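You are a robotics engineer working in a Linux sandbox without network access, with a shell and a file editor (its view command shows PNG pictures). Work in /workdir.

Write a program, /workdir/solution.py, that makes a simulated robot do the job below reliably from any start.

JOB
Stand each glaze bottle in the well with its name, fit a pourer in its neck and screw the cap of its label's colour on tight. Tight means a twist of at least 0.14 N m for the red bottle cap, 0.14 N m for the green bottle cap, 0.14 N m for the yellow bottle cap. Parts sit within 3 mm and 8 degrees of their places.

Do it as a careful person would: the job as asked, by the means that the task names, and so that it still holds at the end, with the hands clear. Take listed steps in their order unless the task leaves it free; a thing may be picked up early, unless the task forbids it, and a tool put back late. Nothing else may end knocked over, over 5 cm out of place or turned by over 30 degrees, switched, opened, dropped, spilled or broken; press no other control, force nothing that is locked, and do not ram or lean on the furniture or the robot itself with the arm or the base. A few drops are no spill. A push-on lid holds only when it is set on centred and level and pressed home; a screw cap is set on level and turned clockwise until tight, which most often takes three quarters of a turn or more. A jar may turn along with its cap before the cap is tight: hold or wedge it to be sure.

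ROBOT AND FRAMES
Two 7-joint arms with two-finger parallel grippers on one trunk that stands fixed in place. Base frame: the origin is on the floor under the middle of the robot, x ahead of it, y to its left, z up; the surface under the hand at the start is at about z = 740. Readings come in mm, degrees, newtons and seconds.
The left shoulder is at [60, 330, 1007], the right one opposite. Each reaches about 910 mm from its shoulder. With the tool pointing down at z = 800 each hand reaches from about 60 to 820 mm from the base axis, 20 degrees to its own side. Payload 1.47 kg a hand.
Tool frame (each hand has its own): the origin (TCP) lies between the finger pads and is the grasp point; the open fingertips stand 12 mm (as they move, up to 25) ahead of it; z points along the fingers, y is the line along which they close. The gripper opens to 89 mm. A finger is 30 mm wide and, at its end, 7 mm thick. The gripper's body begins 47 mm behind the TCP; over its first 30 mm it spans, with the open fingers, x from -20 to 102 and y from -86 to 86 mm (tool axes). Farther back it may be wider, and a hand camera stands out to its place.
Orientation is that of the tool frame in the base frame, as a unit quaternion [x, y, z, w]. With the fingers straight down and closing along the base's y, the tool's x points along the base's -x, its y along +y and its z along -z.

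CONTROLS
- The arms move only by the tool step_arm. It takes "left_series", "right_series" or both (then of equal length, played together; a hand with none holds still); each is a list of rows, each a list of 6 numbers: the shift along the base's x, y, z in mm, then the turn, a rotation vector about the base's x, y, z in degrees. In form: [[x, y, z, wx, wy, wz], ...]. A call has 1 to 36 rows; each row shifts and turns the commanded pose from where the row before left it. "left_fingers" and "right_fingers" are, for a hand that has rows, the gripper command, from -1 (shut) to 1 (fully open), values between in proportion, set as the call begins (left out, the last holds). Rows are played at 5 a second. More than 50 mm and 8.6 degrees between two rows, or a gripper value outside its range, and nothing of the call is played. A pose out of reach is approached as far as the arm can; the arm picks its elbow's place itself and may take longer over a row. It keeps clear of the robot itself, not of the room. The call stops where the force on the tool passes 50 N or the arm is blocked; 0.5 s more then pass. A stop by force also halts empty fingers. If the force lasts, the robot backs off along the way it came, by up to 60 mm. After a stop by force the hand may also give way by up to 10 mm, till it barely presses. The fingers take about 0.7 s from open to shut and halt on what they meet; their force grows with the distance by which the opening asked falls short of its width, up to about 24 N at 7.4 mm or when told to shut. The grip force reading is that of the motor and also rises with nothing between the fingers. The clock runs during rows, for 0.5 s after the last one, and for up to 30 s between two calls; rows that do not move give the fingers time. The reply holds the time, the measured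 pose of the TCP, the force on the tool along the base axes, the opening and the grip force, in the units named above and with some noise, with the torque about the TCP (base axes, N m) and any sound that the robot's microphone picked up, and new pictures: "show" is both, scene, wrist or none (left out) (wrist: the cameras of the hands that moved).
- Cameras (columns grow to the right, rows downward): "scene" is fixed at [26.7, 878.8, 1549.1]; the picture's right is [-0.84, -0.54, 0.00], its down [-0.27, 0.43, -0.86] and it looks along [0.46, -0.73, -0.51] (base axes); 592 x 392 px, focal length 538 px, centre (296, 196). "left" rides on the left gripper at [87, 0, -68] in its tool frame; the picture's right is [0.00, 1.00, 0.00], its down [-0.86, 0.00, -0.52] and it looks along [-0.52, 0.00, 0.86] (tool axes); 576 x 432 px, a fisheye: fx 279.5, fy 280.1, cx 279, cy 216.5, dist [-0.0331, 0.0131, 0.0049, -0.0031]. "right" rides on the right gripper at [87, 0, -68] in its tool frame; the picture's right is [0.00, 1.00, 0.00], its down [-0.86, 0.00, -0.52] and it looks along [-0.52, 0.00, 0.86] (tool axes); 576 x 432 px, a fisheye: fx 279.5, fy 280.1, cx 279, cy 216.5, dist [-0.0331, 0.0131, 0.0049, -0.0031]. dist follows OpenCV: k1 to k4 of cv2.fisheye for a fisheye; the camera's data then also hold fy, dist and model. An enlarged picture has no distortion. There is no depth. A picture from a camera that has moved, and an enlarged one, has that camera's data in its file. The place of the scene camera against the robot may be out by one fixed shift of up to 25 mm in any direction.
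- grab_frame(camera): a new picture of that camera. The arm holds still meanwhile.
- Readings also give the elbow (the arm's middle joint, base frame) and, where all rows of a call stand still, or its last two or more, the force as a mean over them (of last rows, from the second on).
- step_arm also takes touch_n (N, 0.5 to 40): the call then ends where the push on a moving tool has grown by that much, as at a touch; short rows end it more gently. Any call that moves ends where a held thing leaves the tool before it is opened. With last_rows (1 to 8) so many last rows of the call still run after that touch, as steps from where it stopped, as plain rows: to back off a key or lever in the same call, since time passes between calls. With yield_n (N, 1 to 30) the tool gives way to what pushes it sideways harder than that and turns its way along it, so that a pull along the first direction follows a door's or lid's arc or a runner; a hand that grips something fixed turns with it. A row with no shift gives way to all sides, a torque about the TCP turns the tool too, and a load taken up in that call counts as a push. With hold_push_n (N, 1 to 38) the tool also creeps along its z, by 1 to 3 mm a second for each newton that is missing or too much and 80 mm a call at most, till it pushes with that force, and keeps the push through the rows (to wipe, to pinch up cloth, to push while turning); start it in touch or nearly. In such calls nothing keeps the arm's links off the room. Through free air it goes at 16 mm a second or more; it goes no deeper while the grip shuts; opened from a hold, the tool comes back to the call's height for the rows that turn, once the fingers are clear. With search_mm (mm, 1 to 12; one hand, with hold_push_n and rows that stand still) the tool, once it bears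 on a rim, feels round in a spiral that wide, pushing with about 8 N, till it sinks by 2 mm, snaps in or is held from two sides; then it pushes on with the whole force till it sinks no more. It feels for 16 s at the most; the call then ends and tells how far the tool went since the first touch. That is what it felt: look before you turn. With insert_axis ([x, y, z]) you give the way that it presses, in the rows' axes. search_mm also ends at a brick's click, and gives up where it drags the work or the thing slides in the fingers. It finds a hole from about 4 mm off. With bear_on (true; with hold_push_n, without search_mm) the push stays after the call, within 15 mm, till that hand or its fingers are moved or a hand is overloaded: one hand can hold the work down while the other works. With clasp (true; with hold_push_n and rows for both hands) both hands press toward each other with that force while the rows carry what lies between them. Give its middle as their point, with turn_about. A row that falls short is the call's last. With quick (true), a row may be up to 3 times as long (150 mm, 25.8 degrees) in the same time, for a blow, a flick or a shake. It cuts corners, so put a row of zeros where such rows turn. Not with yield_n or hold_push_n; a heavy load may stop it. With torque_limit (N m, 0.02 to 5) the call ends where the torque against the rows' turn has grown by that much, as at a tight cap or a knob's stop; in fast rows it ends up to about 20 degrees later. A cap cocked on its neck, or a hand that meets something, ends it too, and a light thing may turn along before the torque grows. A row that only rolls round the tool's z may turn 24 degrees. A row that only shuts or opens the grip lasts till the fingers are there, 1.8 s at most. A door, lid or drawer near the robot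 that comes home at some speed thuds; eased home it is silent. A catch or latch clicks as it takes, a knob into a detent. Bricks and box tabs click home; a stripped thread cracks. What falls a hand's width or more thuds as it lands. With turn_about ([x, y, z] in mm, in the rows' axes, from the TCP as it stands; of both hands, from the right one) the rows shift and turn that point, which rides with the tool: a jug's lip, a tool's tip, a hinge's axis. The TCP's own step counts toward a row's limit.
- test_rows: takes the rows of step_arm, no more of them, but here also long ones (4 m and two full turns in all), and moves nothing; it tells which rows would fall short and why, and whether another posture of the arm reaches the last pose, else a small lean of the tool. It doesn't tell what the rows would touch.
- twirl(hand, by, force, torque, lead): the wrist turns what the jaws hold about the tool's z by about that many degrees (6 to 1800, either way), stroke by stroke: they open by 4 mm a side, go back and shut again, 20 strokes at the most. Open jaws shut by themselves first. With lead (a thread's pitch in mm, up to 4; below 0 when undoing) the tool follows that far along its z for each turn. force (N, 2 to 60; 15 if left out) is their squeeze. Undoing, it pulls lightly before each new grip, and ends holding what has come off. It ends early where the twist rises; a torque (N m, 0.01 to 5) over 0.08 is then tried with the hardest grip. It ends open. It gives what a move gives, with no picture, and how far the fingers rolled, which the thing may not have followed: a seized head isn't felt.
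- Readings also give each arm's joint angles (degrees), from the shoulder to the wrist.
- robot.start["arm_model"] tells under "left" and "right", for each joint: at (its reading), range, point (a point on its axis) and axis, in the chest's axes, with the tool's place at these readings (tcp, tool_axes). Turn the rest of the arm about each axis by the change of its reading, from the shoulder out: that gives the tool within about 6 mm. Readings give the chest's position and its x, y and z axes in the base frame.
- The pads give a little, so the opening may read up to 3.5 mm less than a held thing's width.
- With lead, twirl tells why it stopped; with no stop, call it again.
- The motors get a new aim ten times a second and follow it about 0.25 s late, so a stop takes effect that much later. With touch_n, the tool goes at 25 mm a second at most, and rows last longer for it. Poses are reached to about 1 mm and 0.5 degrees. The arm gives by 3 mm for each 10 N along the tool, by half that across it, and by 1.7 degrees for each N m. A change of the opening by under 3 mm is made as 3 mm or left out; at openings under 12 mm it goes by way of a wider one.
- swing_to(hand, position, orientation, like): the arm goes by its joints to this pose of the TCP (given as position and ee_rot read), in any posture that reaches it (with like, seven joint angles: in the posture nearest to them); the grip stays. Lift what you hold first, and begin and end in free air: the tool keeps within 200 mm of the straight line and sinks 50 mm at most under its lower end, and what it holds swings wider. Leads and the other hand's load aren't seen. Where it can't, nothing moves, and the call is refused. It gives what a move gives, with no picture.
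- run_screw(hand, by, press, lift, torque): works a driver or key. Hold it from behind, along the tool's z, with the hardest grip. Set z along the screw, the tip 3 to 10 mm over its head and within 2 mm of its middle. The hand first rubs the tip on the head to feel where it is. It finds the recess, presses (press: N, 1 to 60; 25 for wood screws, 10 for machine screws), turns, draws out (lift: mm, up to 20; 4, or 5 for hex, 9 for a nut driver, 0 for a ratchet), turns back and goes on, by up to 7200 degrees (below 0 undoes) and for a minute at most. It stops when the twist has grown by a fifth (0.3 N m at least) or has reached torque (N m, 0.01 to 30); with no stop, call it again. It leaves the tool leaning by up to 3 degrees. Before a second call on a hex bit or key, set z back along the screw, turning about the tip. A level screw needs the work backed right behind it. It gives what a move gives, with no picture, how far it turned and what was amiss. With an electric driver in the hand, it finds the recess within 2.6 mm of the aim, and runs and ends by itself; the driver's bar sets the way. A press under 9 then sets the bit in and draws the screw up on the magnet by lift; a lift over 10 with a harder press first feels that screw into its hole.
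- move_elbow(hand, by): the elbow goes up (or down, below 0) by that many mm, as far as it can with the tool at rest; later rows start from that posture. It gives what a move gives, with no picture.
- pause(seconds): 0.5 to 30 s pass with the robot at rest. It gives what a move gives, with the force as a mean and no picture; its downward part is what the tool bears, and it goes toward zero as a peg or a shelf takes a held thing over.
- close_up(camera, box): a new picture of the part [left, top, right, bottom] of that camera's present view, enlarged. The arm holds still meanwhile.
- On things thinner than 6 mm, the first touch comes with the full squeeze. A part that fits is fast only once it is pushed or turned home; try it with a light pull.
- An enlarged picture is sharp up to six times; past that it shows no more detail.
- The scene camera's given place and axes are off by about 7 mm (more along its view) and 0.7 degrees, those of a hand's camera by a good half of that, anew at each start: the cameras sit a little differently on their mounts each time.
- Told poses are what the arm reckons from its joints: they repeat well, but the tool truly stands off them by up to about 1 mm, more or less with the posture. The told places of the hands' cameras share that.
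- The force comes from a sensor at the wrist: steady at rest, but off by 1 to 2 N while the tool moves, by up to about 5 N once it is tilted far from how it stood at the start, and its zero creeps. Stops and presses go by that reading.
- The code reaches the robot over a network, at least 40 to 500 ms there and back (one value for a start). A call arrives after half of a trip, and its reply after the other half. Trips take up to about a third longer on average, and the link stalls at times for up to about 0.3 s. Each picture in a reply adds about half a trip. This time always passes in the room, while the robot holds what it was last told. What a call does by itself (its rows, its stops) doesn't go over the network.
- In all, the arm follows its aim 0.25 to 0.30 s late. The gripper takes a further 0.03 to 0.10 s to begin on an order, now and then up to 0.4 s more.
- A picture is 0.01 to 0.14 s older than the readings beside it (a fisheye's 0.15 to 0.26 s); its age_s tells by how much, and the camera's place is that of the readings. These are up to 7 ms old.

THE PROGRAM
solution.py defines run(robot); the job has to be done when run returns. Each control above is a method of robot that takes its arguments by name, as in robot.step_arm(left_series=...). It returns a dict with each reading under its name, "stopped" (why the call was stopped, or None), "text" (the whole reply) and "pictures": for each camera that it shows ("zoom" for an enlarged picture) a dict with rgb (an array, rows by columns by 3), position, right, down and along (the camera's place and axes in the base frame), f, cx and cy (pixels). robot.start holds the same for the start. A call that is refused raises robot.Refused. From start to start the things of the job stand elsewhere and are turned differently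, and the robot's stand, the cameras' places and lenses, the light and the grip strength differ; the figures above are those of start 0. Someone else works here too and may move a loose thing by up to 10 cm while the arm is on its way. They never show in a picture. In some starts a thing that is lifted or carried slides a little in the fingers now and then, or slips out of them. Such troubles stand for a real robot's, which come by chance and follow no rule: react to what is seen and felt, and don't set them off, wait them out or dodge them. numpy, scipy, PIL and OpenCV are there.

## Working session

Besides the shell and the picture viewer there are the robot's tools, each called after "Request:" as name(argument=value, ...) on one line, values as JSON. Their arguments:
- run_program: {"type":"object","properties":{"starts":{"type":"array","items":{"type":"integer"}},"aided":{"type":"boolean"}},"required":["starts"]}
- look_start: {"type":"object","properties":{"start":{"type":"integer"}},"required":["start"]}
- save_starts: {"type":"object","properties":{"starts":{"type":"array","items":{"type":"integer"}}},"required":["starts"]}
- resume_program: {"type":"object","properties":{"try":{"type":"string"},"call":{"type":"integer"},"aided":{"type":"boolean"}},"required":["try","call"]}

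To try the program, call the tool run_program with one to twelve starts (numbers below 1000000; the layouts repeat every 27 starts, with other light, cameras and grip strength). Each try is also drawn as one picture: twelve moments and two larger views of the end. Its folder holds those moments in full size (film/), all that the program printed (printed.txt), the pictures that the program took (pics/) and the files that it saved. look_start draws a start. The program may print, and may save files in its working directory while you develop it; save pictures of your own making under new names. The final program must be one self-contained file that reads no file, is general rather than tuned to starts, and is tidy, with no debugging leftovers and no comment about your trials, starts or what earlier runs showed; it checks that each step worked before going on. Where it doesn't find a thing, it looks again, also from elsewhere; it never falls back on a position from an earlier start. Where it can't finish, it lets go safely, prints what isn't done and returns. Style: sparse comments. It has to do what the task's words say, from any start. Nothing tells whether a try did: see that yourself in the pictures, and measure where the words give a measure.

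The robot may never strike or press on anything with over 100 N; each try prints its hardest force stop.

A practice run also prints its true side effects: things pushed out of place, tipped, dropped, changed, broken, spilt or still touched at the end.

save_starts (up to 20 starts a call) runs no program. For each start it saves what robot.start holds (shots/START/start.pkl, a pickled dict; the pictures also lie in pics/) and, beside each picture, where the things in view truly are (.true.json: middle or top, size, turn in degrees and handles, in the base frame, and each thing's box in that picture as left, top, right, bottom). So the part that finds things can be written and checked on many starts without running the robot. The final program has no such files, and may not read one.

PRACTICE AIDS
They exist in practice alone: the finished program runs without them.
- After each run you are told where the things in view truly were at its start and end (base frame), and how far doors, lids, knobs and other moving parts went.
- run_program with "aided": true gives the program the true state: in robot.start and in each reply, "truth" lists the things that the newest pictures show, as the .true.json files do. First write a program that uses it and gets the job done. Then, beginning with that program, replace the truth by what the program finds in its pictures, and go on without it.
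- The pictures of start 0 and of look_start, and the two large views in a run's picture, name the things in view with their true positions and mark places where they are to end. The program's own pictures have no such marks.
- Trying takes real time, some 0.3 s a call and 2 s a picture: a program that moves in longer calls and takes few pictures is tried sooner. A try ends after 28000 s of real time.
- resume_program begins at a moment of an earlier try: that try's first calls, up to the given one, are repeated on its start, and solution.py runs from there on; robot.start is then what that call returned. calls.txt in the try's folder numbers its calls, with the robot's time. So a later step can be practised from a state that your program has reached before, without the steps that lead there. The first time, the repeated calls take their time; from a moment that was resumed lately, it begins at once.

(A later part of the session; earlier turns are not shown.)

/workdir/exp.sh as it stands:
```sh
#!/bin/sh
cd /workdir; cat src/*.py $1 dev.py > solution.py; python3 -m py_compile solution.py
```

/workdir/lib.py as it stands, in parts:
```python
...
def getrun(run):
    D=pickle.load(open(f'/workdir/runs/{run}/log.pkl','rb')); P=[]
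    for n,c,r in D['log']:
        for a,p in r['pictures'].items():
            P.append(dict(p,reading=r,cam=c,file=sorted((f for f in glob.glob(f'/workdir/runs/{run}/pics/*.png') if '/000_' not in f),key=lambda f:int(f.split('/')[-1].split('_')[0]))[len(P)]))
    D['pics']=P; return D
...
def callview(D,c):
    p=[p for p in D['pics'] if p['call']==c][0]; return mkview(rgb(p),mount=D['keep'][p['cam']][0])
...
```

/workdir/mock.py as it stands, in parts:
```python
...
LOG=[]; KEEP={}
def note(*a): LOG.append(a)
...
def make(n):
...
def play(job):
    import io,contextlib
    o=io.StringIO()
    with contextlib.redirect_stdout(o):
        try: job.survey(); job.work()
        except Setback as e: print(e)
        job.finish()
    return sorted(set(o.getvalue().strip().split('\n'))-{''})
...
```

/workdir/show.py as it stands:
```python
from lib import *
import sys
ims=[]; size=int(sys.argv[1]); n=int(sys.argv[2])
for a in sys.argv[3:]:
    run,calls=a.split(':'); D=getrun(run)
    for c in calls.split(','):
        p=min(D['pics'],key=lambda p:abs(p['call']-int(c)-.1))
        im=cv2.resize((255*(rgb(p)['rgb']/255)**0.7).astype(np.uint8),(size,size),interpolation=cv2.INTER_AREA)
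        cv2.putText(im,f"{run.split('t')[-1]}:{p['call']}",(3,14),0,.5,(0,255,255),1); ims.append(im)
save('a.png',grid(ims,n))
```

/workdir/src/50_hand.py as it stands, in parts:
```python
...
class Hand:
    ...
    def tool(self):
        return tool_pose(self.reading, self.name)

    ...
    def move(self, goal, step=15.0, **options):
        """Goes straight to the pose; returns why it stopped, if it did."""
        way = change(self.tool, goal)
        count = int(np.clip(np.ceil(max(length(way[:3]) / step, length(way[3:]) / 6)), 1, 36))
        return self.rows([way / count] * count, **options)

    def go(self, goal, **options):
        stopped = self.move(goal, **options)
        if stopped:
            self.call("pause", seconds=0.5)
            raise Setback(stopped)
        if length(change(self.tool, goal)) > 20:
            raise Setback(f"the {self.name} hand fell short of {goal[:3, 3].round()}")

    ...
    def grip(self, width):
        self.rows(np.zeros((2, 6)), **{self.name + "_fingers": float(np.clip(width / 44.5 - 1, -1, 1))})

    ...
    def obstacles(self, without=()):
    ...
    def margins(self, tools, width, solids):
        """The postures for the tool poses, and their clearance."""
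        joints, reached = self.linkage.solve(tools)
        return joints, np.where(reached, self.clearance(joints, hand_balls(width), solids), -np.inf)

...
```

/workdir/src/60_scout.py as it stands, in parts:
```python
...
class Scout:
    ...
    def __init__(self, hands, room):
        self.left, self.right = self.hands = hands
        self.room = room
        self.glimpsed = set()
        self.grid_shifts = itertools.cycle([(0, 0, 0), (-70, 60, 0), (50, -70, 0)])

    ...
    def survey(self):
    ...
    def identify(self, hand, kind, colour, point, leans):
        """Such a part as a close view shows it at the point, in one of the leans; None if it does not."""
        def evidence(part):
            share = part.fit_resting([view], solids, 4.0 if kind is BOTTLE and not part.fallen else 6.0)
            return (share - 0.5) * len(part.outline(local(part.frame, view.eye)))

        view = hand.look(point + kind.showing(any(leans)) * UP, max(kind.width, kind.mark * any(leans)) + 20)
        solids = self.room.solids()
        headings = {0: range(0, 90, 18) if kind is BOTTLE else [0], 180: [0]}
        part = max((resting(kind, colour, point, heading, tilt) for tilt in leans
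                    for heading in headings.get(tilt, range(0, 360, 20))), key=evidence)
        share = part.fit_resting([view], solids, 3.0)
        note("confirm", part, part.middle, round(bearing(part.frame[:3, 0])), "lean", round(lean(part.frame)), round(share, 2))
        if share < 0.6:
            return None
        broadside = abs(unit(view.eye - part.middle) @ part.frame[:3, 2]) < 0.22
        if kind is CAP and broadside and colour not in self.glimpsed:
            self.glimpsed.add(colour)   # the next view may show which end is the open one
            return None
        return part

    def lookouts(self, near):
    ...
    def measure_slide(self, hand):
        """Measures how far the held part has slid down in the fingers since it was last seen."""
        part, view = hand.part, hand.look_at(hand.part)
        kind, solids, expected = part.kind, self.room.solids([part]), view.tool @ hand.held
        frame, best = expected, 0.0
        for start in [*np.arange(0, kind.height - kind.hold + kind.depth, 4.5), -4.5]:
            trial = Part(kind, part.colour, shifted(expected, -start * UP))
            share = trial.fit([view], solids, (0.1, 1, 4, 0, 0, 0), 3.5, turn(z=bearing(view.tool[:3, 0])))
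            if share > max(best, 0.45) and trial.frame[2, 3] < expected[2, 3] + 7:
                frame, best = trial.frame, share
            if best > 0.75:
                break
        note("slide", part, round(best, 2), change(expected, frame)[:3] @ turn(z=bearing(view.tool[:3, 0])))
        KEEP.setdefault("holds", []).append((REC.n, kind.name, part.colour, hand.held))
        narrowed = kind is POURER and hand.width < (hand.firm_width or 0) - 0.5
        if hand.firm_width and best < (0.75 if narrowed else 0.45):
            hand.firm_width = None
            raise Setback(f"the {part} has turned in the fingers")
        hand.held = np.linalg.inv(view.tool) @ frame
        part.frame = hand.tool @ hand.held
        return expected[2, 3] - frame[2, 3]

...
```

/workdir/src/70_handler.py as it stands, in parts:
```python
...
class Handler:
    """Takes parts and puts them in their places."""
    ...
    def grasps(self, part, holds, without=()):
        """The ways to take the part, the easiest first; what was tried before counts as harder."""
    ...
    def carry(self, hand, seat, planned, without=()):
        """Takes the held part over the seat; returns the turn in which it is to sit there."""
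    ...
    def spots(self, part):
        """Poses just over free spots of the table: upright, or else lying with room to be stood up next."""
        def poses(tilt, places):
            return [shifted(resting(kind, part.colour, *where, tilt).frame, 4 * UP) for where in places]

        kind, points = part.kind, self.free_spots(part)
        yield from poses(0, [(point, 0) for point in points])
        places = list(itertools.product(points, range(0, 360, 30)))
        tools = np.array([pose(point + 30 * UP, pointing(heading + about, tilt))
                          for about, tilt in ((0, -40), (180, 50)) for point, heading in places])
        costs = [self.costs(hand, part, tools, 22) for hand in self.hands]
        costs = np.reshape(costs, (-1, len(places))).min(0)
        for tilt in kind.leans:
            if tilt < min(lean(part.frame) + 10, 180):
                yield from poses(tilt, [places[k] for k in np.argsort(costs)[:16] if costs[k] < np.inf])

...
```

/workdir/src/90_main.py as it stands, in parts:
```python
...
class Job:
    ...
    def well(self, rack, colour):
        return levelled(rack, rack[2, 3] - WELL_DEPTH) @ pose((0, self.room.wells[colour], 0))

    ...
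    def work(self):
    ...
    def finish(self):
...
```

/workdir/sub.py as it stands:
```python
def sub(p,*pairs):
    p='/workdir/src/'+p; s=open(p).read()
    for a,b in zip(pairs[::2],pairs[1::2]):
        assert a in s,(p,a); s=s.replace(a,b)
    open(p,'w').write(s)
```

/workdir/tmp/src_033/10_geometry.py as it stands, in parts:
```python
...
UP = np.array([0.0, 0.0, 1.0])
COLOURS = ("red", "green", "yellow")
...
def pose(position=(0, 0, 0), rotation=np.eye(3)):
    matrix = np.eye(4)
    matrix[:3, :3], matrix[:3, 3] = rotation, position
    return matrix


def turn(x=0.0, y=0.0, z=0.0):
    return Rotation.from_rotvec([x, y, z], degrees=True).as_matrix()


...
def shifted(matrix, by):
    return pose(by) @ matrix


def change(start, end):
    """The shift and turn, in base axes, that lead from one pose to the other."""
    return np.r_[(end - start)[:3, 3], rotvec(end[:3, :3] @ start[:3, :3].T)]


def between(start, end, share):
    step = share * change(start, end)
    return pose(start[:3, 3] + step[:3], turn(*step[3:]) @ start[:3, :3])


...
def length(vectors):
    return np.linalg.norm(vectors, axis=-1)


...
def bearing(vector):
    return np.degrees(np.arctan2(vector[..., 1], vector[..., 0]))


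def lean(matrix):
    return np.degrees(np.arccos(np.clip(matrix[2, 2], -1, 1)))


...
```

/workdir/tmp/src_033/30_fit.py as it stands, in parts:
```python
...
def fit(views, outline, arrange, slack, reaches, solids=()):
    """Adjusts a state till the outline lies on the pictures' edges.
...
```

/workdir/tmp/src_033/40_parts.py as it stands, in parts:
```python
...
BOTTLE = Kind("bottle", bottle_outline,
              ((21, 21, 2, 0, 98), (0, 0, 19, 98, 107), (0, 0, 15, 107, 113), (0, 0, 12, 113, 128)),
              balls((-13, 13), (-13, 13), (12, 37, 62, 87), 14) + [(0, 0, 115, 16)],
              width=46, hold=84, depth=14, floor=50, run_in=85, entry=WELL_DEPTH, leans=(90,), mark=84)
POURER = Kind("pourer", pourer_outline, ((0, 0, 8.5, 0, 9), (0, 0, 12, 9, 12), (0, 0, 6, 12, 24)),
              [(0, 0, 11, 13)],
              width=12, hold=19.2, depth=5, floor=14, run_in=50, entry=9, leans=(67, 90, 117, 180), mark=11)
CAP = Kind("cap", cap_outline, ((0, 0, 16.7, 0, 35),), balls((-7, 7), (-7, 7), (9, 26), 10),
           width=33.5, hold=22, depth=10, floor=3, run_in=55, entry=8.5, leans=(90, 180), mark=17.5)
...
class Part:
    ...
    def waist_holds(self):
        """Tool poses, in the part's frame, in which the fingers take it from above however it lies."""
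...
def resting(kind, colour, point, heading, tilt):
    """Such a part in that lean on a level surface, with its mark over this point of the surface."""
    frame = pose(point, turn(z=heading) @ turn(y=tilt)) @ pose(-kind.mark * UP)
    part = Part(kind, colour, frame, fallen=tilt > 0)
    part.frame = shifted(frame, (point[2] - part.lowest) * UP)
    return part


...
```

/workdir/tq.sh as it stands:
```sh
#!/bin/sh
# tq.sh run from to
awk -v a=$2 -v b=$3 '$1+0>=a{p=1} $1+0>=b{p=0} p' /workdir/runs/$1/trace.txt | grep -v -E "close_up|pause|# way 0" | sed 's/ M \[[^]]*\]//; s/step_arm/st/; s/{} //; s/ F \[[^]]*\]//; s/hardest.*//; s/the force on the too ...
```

```bash
cd /workdir && python3 show.py 420 4 036_start2:145,149,152; ./tq.sh 036_start2 150 200 | grep "#"; grep -h "# slide .* bottle" runs/03[1-6]*/trace.txt | awk '{print $5}' | sort -n | head -30 | tr '\n' ' '; echo;  grep -h "# slide .* cap" runs/03[1-6]*/trace.txt | awk '{print $5}' | sort -n | head -30 | tr '\n' ' '
```

```text
 # slide red bottle 0.0 [0. 0. 0.]
 # slide red bottle 0.51 [ 0.09 -0.38 -1.17]
 # STEP stand it in its well yellow
 # confirm red bottle [455.24 72.95 803.08] 90 lean 0 0.99
 # grasp yellow bottle [632.92 118.34] right 8 10 tilt 10 open 68
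 # locate yellow bottle 0.95 [632.7 118.36 740.69] [-0.22 0.02 0.37]
 # locate yellow bottle 0.9 [632.63 118.43 740.31] [-0.07 0.07 -0.08]
 # locate yellow bottle 0.79 [632.74 118.36 740.57] [ 0.11 -0.07 -0.07]
 # slide yellow bottle 0.76 [ 0.02 -0.08 -0.07]
 # slide yellow bottle 0.83 [ 0.03 0.04 -0.01]
 # rack 0.98 [-0.01 0.25 -0.02 0. 0. -0.25]
 # lower yellow bottle [-0.4 -0.36 -0.22]
0.0 0.0 0.51 0.51 0.55 0.61 0.62 0.62 0.63 0.63 0.63 0.64 0.65 0.65 0.65 0.65 0.65 0.65 0.66 0.66 0.66 0.67 0.67 0.67 0.67 0.67 0.67 0.67 0.67 0.67 
0.0 0.0 0.0 0.0 0.46 0.5 0.51 0.52 0.53 0.58 0.6 0.62 0.62 0.63 0.63 0.63 0.64 0.64 0.64 0.64 0.64 0.65 0.65 0.65 0.65 0.65 0.65 0.66 0.66 0.66 
```

View /workdir/tmp/a.png

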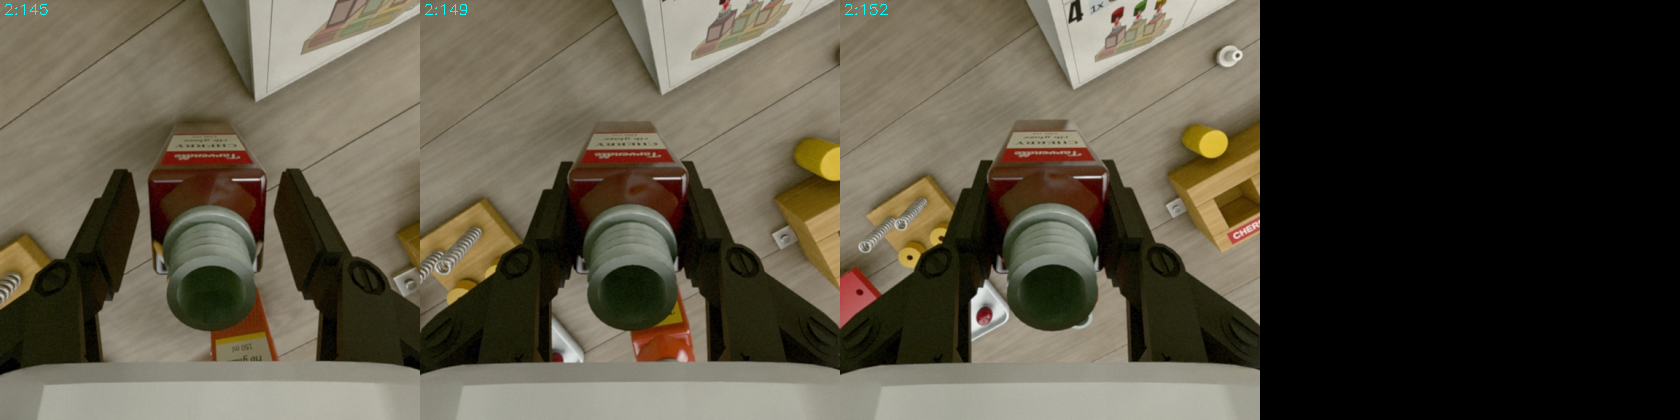

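```bash
cd /workdir && cat > t43.py <<'E'
from lib import *
import sys
K={'bottle':BOTTLE,'cap':CAP,'pourer':POURER}
for run in sys.argv[2:]:
    D=getrun(run)
    for n,k,c,held in D['keep']['holds']:
        v=callview(D,n); exp=v.tool@held; A=turn(z=bearing(v.tool[:3,0])); out=[]
        for slack in ((0.1,1,4,0,0,0),(1,1,4,1,4,1)):
            t=Part(K[k],c,exp); s=t.fit([v],[],slack,3.5,A)
            d=change(exp@pose(K[k].hold*UP),t.frame@pose(K[k].hold*UP)); out.append((s,d[:3]@A,d[3:]@A))
        if out[0][0]<float(sys.argv[1]): print(run[4:],n,k,c,'%.2f'%out[0][0],out[0][1].round(1),'| %.2f'%out[1][0],out[1][1].round(1),out[1][2].round(1))
E
python3 t43.py 0.68 036_start2 036_start6 036_start17 024_start101 035_start431
```

```text
start2 128 bottle green 0.68 [-0.  0. -0.] | 0.71 [0.1 0.1 0.1] [0.4 0.3 0.1]
start2 149 bottle red 0.44 [ 0.1 -0.3 -1.3] | 0.62 [ 1.3 -0.1  0. ] [ 0.4  0.3 -0. ]
start2 152 bottle red 0.42 [ 0.1 -0.6 -1.7] | 0.60 [ 1.3 -0.  -0. ] [0.5 0.3 0. ]
start2 157 bottle red 0.51 [ 0.1 -0.4 -1.2] | 0.74 [ 1.3 -0.1 -0.1] [0.3 0.3 0.1]
start2 389 cap green 0.67 [-0.   0.   0.4] | 0.71 [-0.2  0.2  0.2] [-0.7  0.3 -0. ]
start6 863 cap green 0.66 [-0.  0.  0.] | 0.76 [-0.3 -0.2 -0.1] [ 0.8 -0.8  0. ]
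start6 1023 cap yellow 0.56 [-0.   0.9 -2.8] | 0.88 [-1.  -0.   3.2] [-0.  -1.6  0.2]
start6 1114 cap yellow 0.63 [ 0.   0.1 -0.2] | 0.64 [ 0.4 -0.1 -0.1] [ 0.1 -1.7 -0. ]
start6 1181 cap yellow 0.40 [-0.   0.3 -0.3] | 0.54 [-0.1  0.  -0.5] [ 0.   2.3 -1.3]
start6 1184 cap yellow 0.40 [-0.   0.2 -0.3] | 0.49 [ 0.1 -0.  -0.3] [ 0.   2.2 -1.1]
start6 1188 cap yellow 0.42 [-0.   0.4 -0.3] | 0.44 [-0.2  0.5 -0.5] [0.  0.4 0.2]
start6 1225 cap yellow 0.48 [-0.  -0.7  0.4] | 0.47 [ 0.1 -0.7  0.4] [ 0.  -0.2 -0.1]
start6 1229 cap yellow 0.23 [0.  0.5 6.5] | 0.30 [-0.8  0.4  7.4] [-0.1 -2.  -0. ]
start6 1309 cap yellow 0.68 [-0.   0.5  4.6] | 0.76 [-1.1  0.1  3.3] [-0.1  0.6 -0. ]
start17 174 bottle red 0.68 [ 0.  -0.4 -0. ] | 0.72 [ 0.2 -0.3  0.1] [0.3 0.2 0.1]
start17 502 cap yellow 0.52 [ 0.   0.2 -0.3] | 0.52 [ 0.2  0.1 -0.1] [ 0.  -1.2 -0.2]
start17 506 cap yellow 0.51 [ 0. -0.  0.] | 0.50 [ 0.1 -0.   0.1] [-0.   0.4  0. ]
start17 544 cap yellow 0.48 [ 0.  -0.1 -0.4] | 0.57 [ 0.3  0.2 -0.3] [-0. -0.  0.]
start17 548 cap yellow 0.38 [-0.  -0.1  2.2] | 0.40 [ 0.7 -0.   2.8] [ 0.   1.7 -0. ]
start17 629 cap yellow 0.66 [0.  0.  2.2] | 0.81 [0.2 1.2 2. ] [-0.  -0.8 -0.2]
start17 665 cap yellow 0.67 [ 0.   0.2 -0.1] | 0.79 [-0.2 -0.2 -0. ] [ 1.2 -1.2  0. ]
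start101 267 pourer None 0.28 [ 0.  -0.6  5.9] | 0.82 [2.6 0.3 0.7] [ 0.1  4.9 -0. ]
start101 271 pourer None 0.22 [ 0.  -1.   2.9] | 0.38 [0.8 0.4 0. ] [ 0.1 -7.8  0. ]
start101 276 pourer None 0.60 [0.  0.1 2.8] | 0.79 [ 0.6  0.1 -0.5] [ 0.1 -2.4  0. ]
start101 279 pourer None 0.58 [ 0.   0.2 -2.3] | 0.83 [ 1.4  0.3 -5.9] [-0.  -2.6  0. ]
start101 283 pourer None 0.66 [ 0.   0.1 -0.3] | 0.85 [ 1.   0.1 -4. ] [-0.   1.3 -0. ]
start101 288 pourer None 0.60 [ 0.   0.  -0.2] | 0.75 [ 0.8  0.1 -3.3] [-0.   1.9  0. ]
start101 294 pourer None 0.59 [ 0.   0.1 -0.3] | 0.74 [ 0.9  0.1 -3.3] [0.1 0.5 0. ]
start101 297 pourer None 0.55 [ 0.  -0.1  5.1] | 0.56 [ 0.5 -0.1  3.9] [-0.1 -2.3 -0. ]
start101 301 pourer None 0.61 [-0.  -0.   0.3] | 0.50 [-0.5 -0.1 -2.3] [ -0.1 -10.3  -0. ]
start101 567 cap green 0.67 [-0.   0.3  0.2] | 0.67 [-0.2  0.4 -0. ] [-0.2  0.4  0. ]
start101 571 cap green 0.61 [-0.  -0.   0.1] | 0.67 [-0.2 -0.2 -0. ] [ 0.6 -0.1  0. ]
start431 220 bottle green 0.68 [-0.   0.1 -0. ] | 0.73 [ 0.   0.1 -0. ] [-0.5  0.4 -0. ]
start431 344 cap yellow 0.68 [ 0.   0.3 -0. ] | 0.71 [0.  0.1 0. ] [ 0.8 -0.1 -0. ]
start431 457 cap red 0.68 [-0.   0.4  0.1] | 0.70 [-0.2 -0.1 -0.1] [ 1.5 -0.  -0. ]
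start431 462 cap red 0.64 [-0.  -0.1  0.1] | 0.67 [-0.1 -0.3  0.1] [ 0.8 -0.2  0. ]
```

```bash
cd /workdir && cat > t44.py <<'E'
from lib import *
import sys
R=[]
for run in sorted(glob.glob('/workdir/runs/03[35]_*')):
    D=getrun(run.split('/')[-1])
    for n,k,c,held in D['keep']['holds']:
        if k!='bottle': continue
        v=callview(D,n); exp=v.tool@held; A=turn(z=bearing(v.tool[:3,0])); out=[]
        for slack in ((0.1,1,4,0,0,0),(1,1,4,0,0,0)):
            t=Part(BOTTLE,c,exp); s=t.fit([v],[],slack,3.5,A); out+=[s,*change(exp,t.frame)[:3]@A]
        R.append(out)
        if abs(out[5])>0.6: print(run[-8:],n,np.round(out,2))
R=np.array(R); print(len(R)); print(np.percentile(R,(2,16,50,84,98),axis=0))
E
python3 t44.py
```

```text
start325 117 [ 0.82 -0.04 -0.03 -0.11  0.72 -0.78 -0.05 -1.15]
start325 122 [ 0.77 -0.03  0.02 -0.14  0.7  -0.65  0.01 -1.1 ]
start327 92 [ 0.36  0.02 -0.05  0.28  0.4   0.97 -0.03  0.39]
start334 93 [ 0.63 -0.01 -0.36 -5.38  0.53  0.69  0.02 -3.88]
start343 170 [ 0.49  0.05 -0.01 -0.92  0.69  1.    0.09  0.52]
start416 147 [ 0.3  -0.   -0.04  1.67  0.3   2.15 -0.68  2.37]
start424 121 [ 0.36  0.    0.1  -1.62  0.34  0.62  0.13 -1.1 ]
start430 157 [ 0.39  0.02  0.08 -2.5   0.42  0.83  0.07 -2.44]
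start431 202 [ 0.77 -0.02 -0.   -0.48  0.64 -0.62 -0.04 -1.76]
start431 220 [ 0.68 -0.01  0.09 -0.01  0.67 -0.66  0.13 -1.2 ]
157
[[ 0.36 -0.05 -0.36 -3.5   0.38 -0.61 -0.37 -3.61]
 [ 0.68 -0.03 -0.06 -0.27  0.67 -0.27 -0.05 -0.42]
 [ 0.77  0.    0.02 -0.04  0.76  0.04  0.02 -0.04]
 [ 0.82  0.04  0.23  0.06  0.82  0.31  0.22  0.16]
 [ 0.86  0.06  0.48  0.32  0.86  0.81  0.47  0.52]]
```

```bash
cd /workdir && cat > tmp/p.py <<'E'
from sub import sub
sub('60_scout.py','''        for start in [*np.arange(0, kind.height - kind.hold + kind.depth, 4.5), -4.5]:
            trial = Part(kind, part.colour, shifted(expected, -start * UP))
            share = trial.fit([view], solids, (0.1, 1, 4, 0, 0, 0), 3.5, turn(z=bearing(view.tool[:3, 0])))
''','''        starts = *np.arange(0, kind.height - kind.hold + kind.depth, 4.5), -4.5
        for start, aside in itertools.product(starts, (0.1,) if kind is POURER else (0.1, 1.0)):
            trial = Part(kind, part.colour, shifted(expected, -start * UP))
            share = trial.fit([view], solids, (aside, 1, 4, 0, 0, 0), 3.5, turn(z=bearing(view.tool[:3, 0])))
            share -= 0.05 * aside
''','''        if hand.firm_width and best < (0.75 if narrowed else 0.45):
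''','''        if hand.firm_width and not part.fallen and best < (0.75 if narrowed else 0.45):
''','''        self.glimpsed = set()
''','''        self.glimpses = dict.fromkeys(COLOURS, 0)
''','''        if kind is CAP and broadside and colour not in self.glimpsed:
            self.glimpsed.add(colour)   # the next view may show which end is the open one
            return None
        return part
''','''        if kind is CAP and broadside and self.glimpses[colour] < 3:
            self.glimpses[colour] += 1   # the next view may show which end is the open one
            return None
        self.glimpses[colour] = 0
        return part
''')
E
PYTHONPATH=. python3 tmp/p.py; ./tq.sh 036_start6 1108 1135; python3 show.py 380 4 036_start6:1181,1229 036_start17:502,548
```

```text
1108 st l 1914.5 [386.0, 9.0, 832.0] w 33.5 q [61, 18, 0, 122, -45, 62, -45] 
 # slide yellow cap 0.75 [-0. -2.17 0.31]
1111 st l 1920.6 [368.3, 36.2, 831.6] w 33.5 q [64, 13, 1, 162, -136, 77, 98] 
1112 st l 1921.8 [368.7, 36.3, 811.9] w 33.5 q [68, 19, -2, 160, -134, 79, 101] 
 # slide yellow cap 0.7 [0.01 0.02 4.67]
1115 st l {'touch_n': 10} 1925.8 [373.9, 28.5, 797.7] w 33.5 q [67, 23, -1, 157, -135, 79, 102] stopped in row 3 (left hand): TOUCH
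 # SETBACK stopped in row 3 (left hand): TOUCH
1117 st l {'touch_n': 5} 1928.4 [374.0, 28.6, 797.4] w 33.5 q [67, 22, -1, 157, -135, 79, 102] stopped in row 2 (left hand): TOUCH
1118 st l {'left_fingers': 0.0674157303370786} 1929.8 [377.7, 27.8, 801.6] w 45.4 q [67, 22, -2, 157, -136, 78, 101] 
1121 st l 1933.3 [322.4, 48.0, 807.0] w 47.5 q [71, 18, 5, 164, -125, 82, 102] 
 # STEP screw its cap on yellow
1122 swing_to l 1937.3 [355.1, 58.0, 1048.2] w 47.5 q [42, -34, 0, 143, 1, 46, -1] 
1123 st l {'left_fingers': 1.0} 1938.9 [355.1, 58.0, 1048.2] w 88.6 q [42, -34, 0, 143, 1, 46, -1] 
1126 swing_to l 1942.8 [299.5, 117.8, 1047.9] w 88.6 q [41, -54, 0, 154, 0, 55, -1] 
1129 swing_to l 1946.9 [358.9, 303.5, 1080.2] w 88.6 q [5, -35, 0, 130, 0, 85, 0] 
 # way 8 2
1130 swing_to r 1950.0 [459.0, -145.4, 1135.9] w 47.2 q [39, -6, -13, 96, -2, 90, 1] 
1131 swing_to r 1952.7 [191.3, 66.0, 1045.8] w 47.2 q [85, -31, -12, 141, -10, 45, 8] 
1132 st r {'right_fingers': 1.0} 1954.3 [191.3, 66.1, 1045.8] w 88.6 q [85, -31, -12, 141, -10, 45, 8] 
```

View /workdir/tmp/a.png

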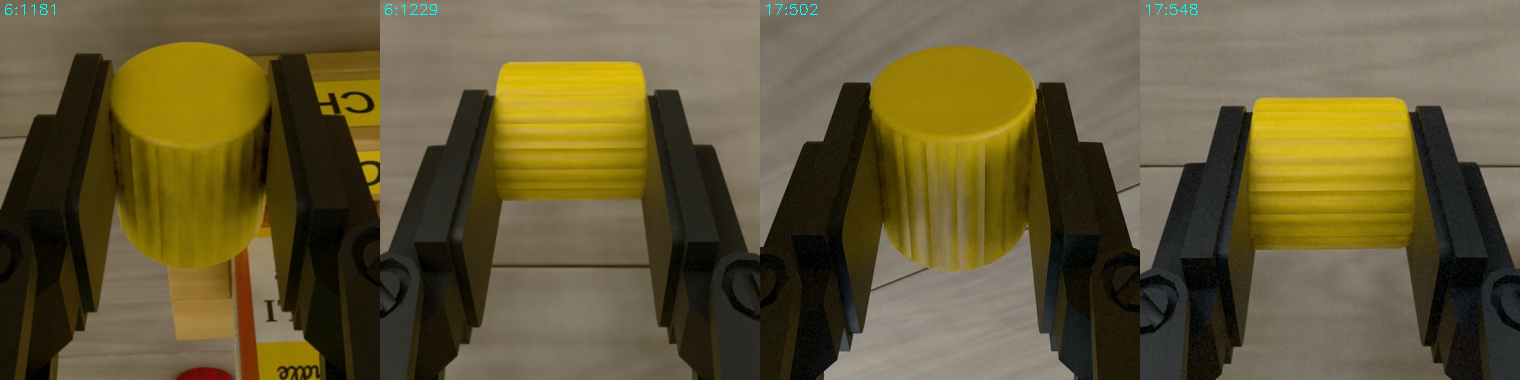

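```bash
cd /workdir && cat > tmp/p.py <<'E'
from sub import sub
sub('60_scout.py','''hand.firm_width and not part.fallen and best''','''hand.firm_width and best''')
E
PYTHONPATH=. python3 tmp/p.py; cat > tmp/e7.py <<'E'


def run(robot):
    """Lets all caps and one pourer fall at random moments of the carry."""
    job=Job(robot); job.survey()
    rng=np.random.default_rng(int(robot.start['left_position'][0]*10)+SEED)
    done=set(); carry=Handler.carry
    def dropping(self,hand,seat,planned,without=()):
        k=hand.part.kind; key=(k,hand.part.colour)
        if seat[2,3]>748 and k is not BOTTLE and key not in done:
            done.add(key)
            stops=planned[1]; hand.go(stops[0]); left=max(0,rng.uniform(0,160))
            for a,b in zip(stops,stops[1:]):
                d=length(change(a,b)[:3])
                if left>0 and d>3: hand.go(between(a,b,min(1,left/d))); left-=d
            if k is CAP: hand.move(hand.tool@pose(rotation=turn(y=-20*np.sign(hand.tool[2,0]+1e-3))))
            print('drop',hand.part,hand.part.frame[:3,3].round(),REC.n); note('DROP')
            hand.grip(hand.width+12); hand.grip(0)
        return carry(self,hand,seat,planned,without)
    Handler.carry=dropping
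    job.work(); job.finish()
SEED=6
E
./exp.sh tmp/e7.py
```

```text
(no output)
```

Request:
run_program(starts=[3,5,6,14,17,20], aided=true)

```text
start 3: the program ran to its end; ended at 1406 s after 791 calls; force stops 0; side effects: none; picture: runs/037_start3/film.png
truly, at the start (base frame, mm): cherry glaze bottle middle [358.0, 9.0, 804.0], turned -39.0 degrees; white pourer middle [401.0, -107.0, 752.0], turned 88.0 degrees; apple glaze bottle middle [688.0, 41.0, 804.0], turned -49.0 degrees; white pourer middle [646.0, -268.0, 752.0], turned -54.0 degrees; chilli glaze bottle middle [550.0, 114.0, 804.0], turned 50.0 degrees; white pourer middle [617.0, -341.0, 752.0], turned 113.0 degrees; red bottle cap middle [715.0, -114.0, 757.0], turned -174.0 degrees; green bottle cap middle [692.0, -423.0, 757.0], turned -54.0 degrees; yellow bottle cap middle [647.0, -149.0, 757.0], turned -144.0 degrees; ripe cherry middle [533.0, 338.0, 754.0], turned -115.0 degrees; ripe cherry middle [587.0, 340.0, 754.0], turned 44.0 degrees; ripe cherry middle [533.0, 391.0, 754.0], turned 178.0 degrees; shallow cherry dish middle [560.0, 390.0, 746.0], turned -90.0 degrees; brass thumb nut middle [673.0, 302.0, 759.0], turned -90.0 degrees; ripe cherry middle [587.0, 389.0, 754.0], turned -23.0 degrees; ripe cherry middle [534.0, 443.0, 754.0], turned 111.0 degrees
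truly, at the end (base frame, mm): cherry glaze bottle middle [525.0, -35.0, 816.0], turned 0.0 degrees; white pourer middle [525.0, -115.0, 883.0], turned 90.0 degrees; apple glaze bottle middle [525.0, -114.0, 816.0], turned -89.0 degrees; white pourer middle [525.0, -35.0, 883.0], turned -115.0 degrees; chilli glaze bottle middle [526.0, -195.0, 816.0], turned 1.0 degrees; white pourer middle [526.0, -195.0, 883.0], turned 146.0 degrees; red bottle cap middle [525.0, -35.0, 883.0], turned -48.0 degrees; green bottle cap middle [525.0, -114.0, 883.0], turned 122.0 degrees; yellow bottle cap middle [526.0, -195.0, 883.0], turned -163.0 degrees; ripe cherry middle [533.0, 338.0, 754.0], turned -115.0 degrees; ripe cherry middle [533.0, 391.0, 754.0], turned 178.0 degrees; ripe cherry middle [534.0, 443.0, 754.0], turned 111.0 degrees; ripe cherry middle [587.0, 340.0, 754.0], turned 44.0 degrees; shallow cherry dish middle [560.0, 390.0, 746.0], turned -90.0 degrees; ripe cherry middle [587.0, 389.0, 754.0], turned -23.0 degrees; ripe cherry middle [585.0, 440.0, 754.0], turned -90.0 degrees
cherry: the red bottle left the fingers
drop white pourer [ 501. -263.  843.] 210
chilli: the white pourer left the fingers
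drop green cap [ 668. -396.  812.] 357
apple: the green cap left the fingers
drop yellow cap [ 636. -151.  832.] 382
chilli: the yellow cap left the fingers
cherry: the red cap is not where it was
chilli: the right hand has no free way to [ 645. -191.  811.]
drop red cap [ 738. -165.  865.] 560
cherry: the red cap left the fingers

start 5: the program ran to its end; ended at 1623 s after 873 calls; force stops 0; side effects: none; picture: runs/037_start5/film.png
truly, at the start (base frame, mm): cherry glaze bottle middle [608.0, 86.0, 804.0], turned 70.0 degrees; white pourer middle [422.0, -220.0, 752.0], turned -78.0 degrees; apple glaze bottle middle [495.0, -13.0, 804.0], turned -36.0 degrees; white pourer middle [688.0, -87.0, 752.0], turned -136.0 degrees; chilli glaze bottle middle [600.0, 215.0, 804.0], turned 150.0 degrees; white pourer middle [612.0, -370.0, 752.0], turned -30.0 degrees; red bottle cap middle [452.0, -360.0, 757.0], turned 78.0 degrees; green bottle cap middle [388.0, -146.0, 757.0], turned 146.0 degrees; yellow bottle cap middle [475.0, -150.0, 757.0], turned -1.0 degrees
truly, at the end (base frame, mm): cherry glaze bottle middle [575.0, -34.0, 816.0], turned 0.0 degrees; white pourer middle [575.0, -35.0, 883.0], turned -69.0 degrees; apple glaze bottle middle [575.0, -115.0, 816.0], turned -88.0 degrees; white pourer middle [575.0, -115.0, 883.0], turned 164.0 degrees; chilli glaze bottle middle [575.0, -195.0, 816.0], turned 1.0 degrees; white pourer middle [575.0, -195.0, 883.0], turned 14.0 degrees; red bottle cap middle [575.0, -34.0, 883.0], turned 48.0 degrees; green bottle cap middle [575.0, -115.0, 883.0], turned 56.0 degrees; yellow bottle cap middle [575.0, -195.0, 883.0], turned -179.0 degrees; ripe cherry middle [583.0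, 338.0, 754.0], turned -115.0 degrees; ripe cherry middle [583.0, 391.0, 754.0], turned 178.0 degrees; ripe cherry middle [584.0, 443.0, 754.0], turned 111.0 degrees; shallow cherry dish middle [610.0, 390.0, 746.0], turned -90.0 degrees; ripe cherry middle [637.0, 340.0, 754.0], turned 44.0 degrees; ripe cherry middle [637.0, 389.0, 754.0], turned -23.0 degrees; ripe cherry middle [635.0, 440.0, 754.0], turned -90.0 degrees
chilli: the white pourer is not where it was
drop white pourer [683. -87. 881.] 193
apple: the white pourer left the fingers
drop red cap [ 478. -288.  828.] 337
cherry: the red cap left the fingers
drop yellow cap [ 490. -206.  890.] 362
chilli: the yellow cap left the fingers
drop green cap [ 405. -123.  824.] 388
apple: the green cap left the fingers
apple: stopped in row 2 (right hand): the arm was blocked (arm near the robot's body); the commanded pose is now the measured one

start 6: the program ran to its end; ended at 1578 s after 797 calls; force stops 0; side effects: none; picture: runs/037_start6/film.png
truly, at the start (base frame, mm): cherry glaze bottle middle [631.0, 251.0, 804.0], turned 119.0 degrees; white pourer middle [707.0, -281.0, 752.0], turned 99.0 degrees; apple glaze bottle middle [690.0, 163.0, 804.0], turned -65.0 degrees; white pourer middle [482.0, -89.0, 752.0], turned -115.0 degrees; chilli glaze bottle middle [505.0, 97.0, 804.0], turned -67.0 degrees; white pourer middle [656.0, -392.0, 752.0], turned -145.0 degrees; red bottle cap middle [751.0, -185.0, 757.0], turned 142.0 degrees; green bottle cap middle [713.0, -107.0, 757.0], turned 175.0 degrees; yellow bottle cap middle [681.0, -41.0, 757.0], turned 87.0 degrees; ripe cherry middle [583.0, 388.0, 754.0], turned -115.0 degrees; ripe cherry middle [637.0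, 389.0, 754.0], turned 44.0 degrees; brass thumb nut middle [723.0, 352.0, 759.0], turned -90.0 degrees; ripe cherry middle [583.0, 440.0, 754.0], turned 178.0 degrees; ripe cherry middle [637.0, 439.0, 754.0], turned -23.0 degrees; shallow cherry dish middle [610.0, 440.0, 746.0], turned -90.0 degrees; brass thumb nut middle [723.0, 404.0, 759.0], turned -90.0 degrees
truly, at the end (base frame, mm): cherry glaze bottle middle [575.0, 15.0, 816.0], turned 1.0 degrees; white pourer middle [575.0, -64.0, 883.0], turned 131.0 degrees; apple glaze bottle middle [575.0, -65.0, 816.0], turned -179.0 degrees; white pourer middle [575.0, -145.0, 883.0], turned 148.0 degrees; chilli glaze bottle middle [575.0, -145.0, 816.0], turned -88.0 degrees; white pourer middle [576.0, 16.0, 883.0], turned -83.0 degrees; red bottle cap middle [575.0, 15.0, 883.0], turned -76.0 degrees; green bottle cap middle [575.0, -65.0, 883.0], turned 62.0 degrees; yellow bottle cap middle [575.0, -145.0, 883.0], turned 116.0 degrees; ripe cherry middle [583.0, 388.0, 754.0], turned -115.0 degrees; ripe cherry middle [583.0, 440.0, 754.0], turned 178.0 degrees; ripe cherry middle [637.0, 389.0, 754.0], turned 44.0 degrees; ripe cherry middle [584.0, 493.0, 754.0], turned 111.0 degrees; shallow cherry dish middle [610.0, 440.0, 746.0], turned -90.0 degrees; ripe cherry middle [637.0, 439.0, 754.0], turned -23.0 degrees
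drop white pourer [482. -90. 802.] 172
chilli: the white pourer left the fingers
chilli: the white pourer left the fingers
drop green cap [ 640. -108.  895.] 379
apple: the green cap left the fingers
drop red cap [ 727. -189.  912.] 408
cherry: the red cap left the fingers
apple: the green cap left the fingers
drop yellow cap [605. -89. 898.] 573
chilli: the yellow cap left the fingers

start 14: the program ran to its end; ended at 1461 s after 825 calls; force stops 0; side effects: none; picture: runs/037_start14/film.png
truly, at the start (base frame, mm): cherry glaze bottle middle [663.0, 109.0, 804.0], turned 56.0 degrees; white pourer middle [717.0, 31.0, 752.0], turned 132.0 degrees; apple glaze bottle middle [640.0, -117.0, 804.0], turned -49.0 degrees; white pourer middle [441.0, -163.0, 752.0], turned -135.0 degrees; chilli glaze bottle middle [478.0, 181.0, 804.0], turned -138.0 degrees; white pourer middle [568.0, -419.0, 752.0], turned 99.0 degrees; red bottle cap middle [407.0, -366.0, 757.0], turned -66.0 degrees; green bottle cap middle [348.0, -160.0, 757.0], turned 23.0 degrees; yellow bottle cap middle [651.0, -196.0, 757.0], turned -29.0 degrees; ripe cherry middle [533.0, 338.0, 754.0], turned -115.0 degrees; ripe cherry middle [587.0, 340.0, 754.0], turned 44.0 degrees; ripe cherry middle [533.0, 391.0, 754.0], turned 178.0 degrees; brass thumb nut middle [673.0, 302.0, 759.0], turned -90.0 degrees; shallow cherry dish middle [560.0, 390.0, 746.0], turned -90.0 degrees; ripe cherry middle [587.0, 389.0, 754.0], turned -23.0 degrees; brass thumb nut middle [673.0, 354.0, 759.0], turned -90.0 degrees
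truly, at the end (base frame, mm): cherry glaze bottle middle [526.0, -35.0, 816.0], turned 0.0 degrees; white pourer middle [525.0, -115.0, 883.0], turned 117.0 degrees; apple glaze bottle middle [525.0, -115.0, 816.0], turned 0.0 degrees; white pourer middle [525.0, -195.0, 883.0], turned -128.0 degrees; chilli glaze bottle middle [525.0, -195.0, 816.0], turned -178.0 degrees; white pourer middle [526.0, -35.0, 883.0], turned 70.0 degrees; red bottle cap middle [526.0, -35.0, 883.0], turned 105.0 degrees; green bottle cap middle [525.0, -115.0, 883.0], turned 149.0 degrees; yellow bottle cap middle [525.0, -195.0, 883.0], turned -77.0 degrees; ripe cherry middle [533.0, 338.0, 754.0], turned -115.0 degrees; ripe cherry middle [533.0, 391.0, 754.0], turned 178.0 degrees; ripe cherry middle [534.0, 443.0, 754.0], turned 111.0 degrees; ripe cherry middle [587.0, 340.0, 754.0], turned 44.0 degrees; shallow cherry dish middle [560.0, 390.0, 746.0], turned -90.0 degrees; ripe cherry middle [587.0, 389.0, 754.0], turned -23.0 degrees; ripe cherry middle [585.0, 440.0, 754.0], turned -90.0 degrees
drop white pourer [ 457. -212.  920.] 182
chilli: the white pourer left the fingers
drop green cap [ 368. -151.  812.] 403
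apple: the green cap left the fingers
drop red cap [ 441. -232.  853.] 424
cherry: the red cap left the fingers
drop yellow cap [ 632. -196.  923.] 449
chilli: the yellow cap left the fingers

start 17: the program ran to its end; ended at 1456 s after 853 calls; force stops 0; side effects: none; picture: runs/037_start17/film.png
truly, at the start (base frame, mm): cherry glaze bottle middle [669.0, 187.0, 804.0], turned -11.0 degrees; white pourer middle [594.0, -68.0, 752.0], turned -7.0 degrees; apple glaze bottle middle [667.0, -11.0, 804.0], turned -58.0 degrees; white pourer middle [625.0, -279.0, 752.0], turned 96.0 degrees; chilli glaze bottle middle [392.0, 167.0, 804.0], turned 75.0 degrees; white pourer middle [639.0, -431.0, 752.0], turned -101.0 degrees; red bottle cap middle [634.0, -191.0, 757.0], turned -13.0 degrees; green bottle cap middle [519.0, -340.0, 757.0], turned -164.0 degrees; yellow bottle cap middle [694.0, -211.0, 757.0], turned -116.0 degrees; bottling leaflet middle [849.0, -87.0, 873.0], turned -90.0 degrees; ripe cherry middle [533.0, 388.0, 754.0], turned -115.0 degrees
truly, at the end (base frame, mm): cherry glaze bottle middle [525.0, 15.0, 816.0], turned -90.0 degrees; apple glaze bottle middle [525.0, -65.0, 816.0], turned -89.0 degrees; white pourer middle [525.0, 16.0, 883.0], turned 126.0 degrees; chilli glaze bottle middle [525.0, -145.0, 816.0], turned 2.0 degrees; white pourer middle [525.0, -145.0, 883.0], turned -113.0 degrees; red bottle cap middle [525.0, 15.0, 883.0], turned -45.0 degrees; green bottle cap middle [525.0, -65.0, 883.0], turned 49.0 degrees; yellow bottle cap middle [525.0, -145.0, 883.0], turned 32.0 degrees; ripe cherry middle [533.0, 388.0, 754.0], turned -115.0 degrees; ripe cherry middle [533.0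, 441.0, 754.0], turned 178.0 degrees; ripe cherry middle [587.0, 390.0, 754.0], turned 44.0 degrees; ripe cherry middle [534.0, 493.0, 754.0], turned 111.0 degrees; shallow cherry dish middle [560.0, 440.0, 746.0], turned -90.0 degrees; ripe cherry middle [587.0, 439.0, 754.0], turned -23.0 degrees; ripe cherry middle [585.0, 490.0, 754.0], turned -90.0 degrees
drop white pourer [595. -67. 853.] 180
chilli: the white pourer left the fingers
apple: the white pourer is not where it was
drop red cap [ 601. -170.  923.] 381
cherry: the red cap left the fingers
drop yellow cap [ 540. -205.  842.] 406
chilli: the yellow cap left the fingers
drop green cap [ 499. -212.  870.] 464
apple: the green cap left the fingers

start 20: the program ran to its end; ended at 837 s after 511 calls; force stops 0; side effects: none; picture: runs/037_start20/film.png
truly, at the start (base frame, mm): cherry glaze bottle middle [674.0, 123.0, 804.0], turned -164.0 degrees; white pourer middle [916.0, -290.0, 752.0], turned 16.0 degrees; apple glaze bottle middle [627.0, 244.0, 804.0], turned 166.0 degrees; white pourer middle [671.0, -246.0, 752.0], turned 3.0 degrees; chilli glaze bottle middle [758.0, 55.0, 804.0], turned 72.0 degrees; white pourer middle [559.0, -444.0, 752.0], turned -27.0 degrees; red bottle cap middle [683.0, -54.0, 757.0], turned 68.0 degrees; green bottle cap middle [420.0, -210.0, 757.0], turned -87.0 degrees; yellow bottle cap middle [587.0, -278.0, 757.0], turned -117.0 degrees
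truly, at the end (base frame, mm): cherry glaze bottle middle [575.0, 15.0, 816.0], turned 90.0 degrees; white pourer middle [575.0, 16.0, 883.0], turned 1.0 degrees; apple glaze bottle middle [575.0, -64.0, 816.0], turned 90.0 degrees; white pourer middle [575.0, -65.0, 883.0], turned 15.0 degrees; chilli glaze bottle middle [575.0, -144.0, 816.0], turned 91.0 degrees; white pourer middle [575.0, -144.0, 883.0], turned 11.0 degrees; red bottle cap middle [655.0, -75.0, 757.0], turned 113.0 degrees; green bottle cap middle [575.0, -64.0, 883.0], turned 71.0 degrees; yellow bottle cap middle [575.0, -144.0, 883.0], turned 158.0 degrees; ripe cherry middle [583.0, 388.0, 754.0], turned -115.0 degrees; ripe cherry middle [583.0, 441.0, 754.0], turned 178.0 degrees; ripe cherry middle [637.0, 390.0, 754.0], turned 44.0 degrees; ripe cherry middle [584.0, 493.0, 754.0], turned 111.0 degrees; shallow cherry dish middle [610.0, 440.0, 746.0], turned -90.0 degrees; ripe cherry middle [637.0, 439.0, 754.0], turned -23.0 degrees
drop white pourer [ 599. -209.  854.] 187
chilli: the white pourer left the fingers
drop green cap [ 449. -188.  822.] 299
apple: the green cap left the fingers
drop red cap [694. -50. 903.] 320
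cherry: the red cap left the fingers
drop yellow cap [ 584. -253.  828.] 341
chilli: the yellow cap left the fingers
cherry: no hand can take the red cap to its place
cherry: no hand can take the red cap to its place
cherry: no hand can take the red cap to its place
cherry: no hand can take the red cap to its place
cherry: no hand can take the red cap to its place
cherry: no hand can take the red cap to its place
cherry: no hand can take the red cap to its place
Not done for the cherry bottle: screw its cap on.
```

```bash
cd /workdir && grep "confirm red cap" runs/037_start20/trace.txt | tail -4; cat > t45.py <<'E'
from mock import *
np.set_printoptions(precision=1)
job=make(20); job.survey(); room=job.room; H=job.handler
room.parts=[]
for c in COLOURS:
    f=job.well(room.rack,c); room.parts+=[Part(BOTTLE,c,f,True),Part(POURER,c,shifted(f,119*UP),True)]
    if c!='red': room.parts.append(Part(CAP,c,shifted(f,113.5*UP),True))
p=resting(CAP,'red',np.array([655,-75,740.]),float(sys.argv[1]),90); room.parts.append(p)
G=H.grasps(p,p.waist_holds()); print(len(G))
for g in G[:8]:
    T=p.frame@g.hold; print(g.hand.name,round(g.cost),g.opening,'z',T[:3,2],'x',T[:3,0])
tools=p.frame@p.waist_holds()
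for h in job.hands:
    q,m=h.margins(tools,p.width+10,h.obstacles([p]))
    for k in np.argsort(-m)[:4]: print(h.name,m[k].round(1),q[k],'z',tools[k][:3,2],'x',tools[k][:3,0])
E
python3 t45.py $(grep "confirm red cap" runs/037_start20/trace.txt | tail -1 | sed 's/.*\] //' | cut -d' ' -f1)
```

```text
   # confirm red cap [682.94 -53.16 757.98] 0 lean 0 0.97
   # confirm red cap [654.67 -76.23 757.45] -180 lean 176 1.0
   # confirm red cap [646.45 -80.48 803.48] 0 lean 0 0.35
   # confirm red cap [645.29 -68.29 803.47] 0 lean 0 0.33
8
right 7 55.4 z [-0.2 -0.  -1. ] x [ 1.   0.  -0.2]
right 7 55.4 z [-0.2 -0.  -1. ] x [ 1.   0.  -0.2]
right 18 55.4 z [ 0. -0. -1.] x [1. 0. 0.]
right 19 43.4 z [-0.2 -0.  -1. ] x [ 1.   0.  -0.2]
right 19 43.4 z [-0.2 -0.  -1. ] x [ 1.   0.  -0.2]
right 25 55.4 z [-0.2 -0.  -1. ] x [ 1.   0.  -0.2]
right 30 43.4 z [ 0. -0. -1.] x [1. 0. 0.]
right 37 43.4 z [-0.2 -0.  -1. ] x [ 1.   0.  -0.2]
left -9.4 [ 25.2  54.3   3.7  74.1  35.6  43.1 -87.6] z [ 0.  -0.5 -0.9] x [-0.  -0.9  0.5]
left -9.4 [25.2 54.3  3.7 74.  35.6 43.1 92.4] z [ 0.  -0.5 -0.9] x [ 0.   0.9 -0.5]
left -10.3 [  21.4   54.2    5.2   77.5   58.    44.1 -108.3] z [ 0.  -0.7 -0.7] x [-0.  -0.7  0.7]
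left -10.3 [21.4 54.3  5.2 77.5 58.  44.1 71.7] z [ 0.  -0.7 -0.7] x [ 0.   0.7 -0.7]
right 13.7 [ 28.4  60.9 -13.6  55.3  15.9  74.7  15.2] z [-0.2 -0.  -1. ] x [ 1.   0.  -0.2]
right 11.7 [ 29.2  58.4 -13.6  59.6  15.9  72.9  15. ] z [-0.2 -0.  -1. ] x [ 1.   0.  -0.2]
right 4.4 [ 32.5  50.  -13.8  76.5  12.9  55.   16.1] z [ 0. -0. -1.] x [1. 0. 0.]
right 3.8 [ 30.   56.2 -13.6  63.5  15.8  71.3  15. ] z [-0.2 -0.  -1. ] x [ 1.   0.  -0.2]
```

```bash
cd /workdir && cat > tmp/p.py <<'E'
from sub import sub
sub('70_handler.py','''if tilt < min(lean(part.frame) + 10, 180):''','''if tilt < lean(part.frame) + 10:''')
E
PYTHONPATH=. python3 tmp/p.py; cat > t45.py <<'E'
from mock import *
job=make(20); job.survey(); room=job.room; H=job.handler
room.parts=[]
for c in COLOURS:
    f=job.well(room.rack,c); room.parts+=[Part(BOTTLE,c,f,True),Part(POURER,c,shifted(f,119*UP),True)]
    if c!='red': room.parts.append(Part(CAP,c,shifted(f,113.5*UP),True)); job.tight.add(c)
p=resting(CAP,'red',np.array([655,-75,740.]),0,180); room.parts.append(p)
t=time.time(); print(play(job),time.time()-t)
for l in LOG:
    if l[0] in('STEP','grasp','RELAY','SETBACK'): print('  ',*l)
E
python3 t45.py
```

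```text
[] 16.056681156158447
   STEP screw its cap on red
   grasp red cap [655. -75.] right 6 7 tilt 170 open 55.4
   RELAY [475. 175.] 180 180
   grasp red cap [475. 175.] left 20 46 tilt 140 open 55.4
   RELAY [387.  30.] 180 90
   grasp red cap [387.  30.] left 21 34 tilt 50 open 55.4
   RELAY [375.  -6.] 90 0
   grasp red cap [375.  -6.] left 1 0 tilt 0 open 55.5
```

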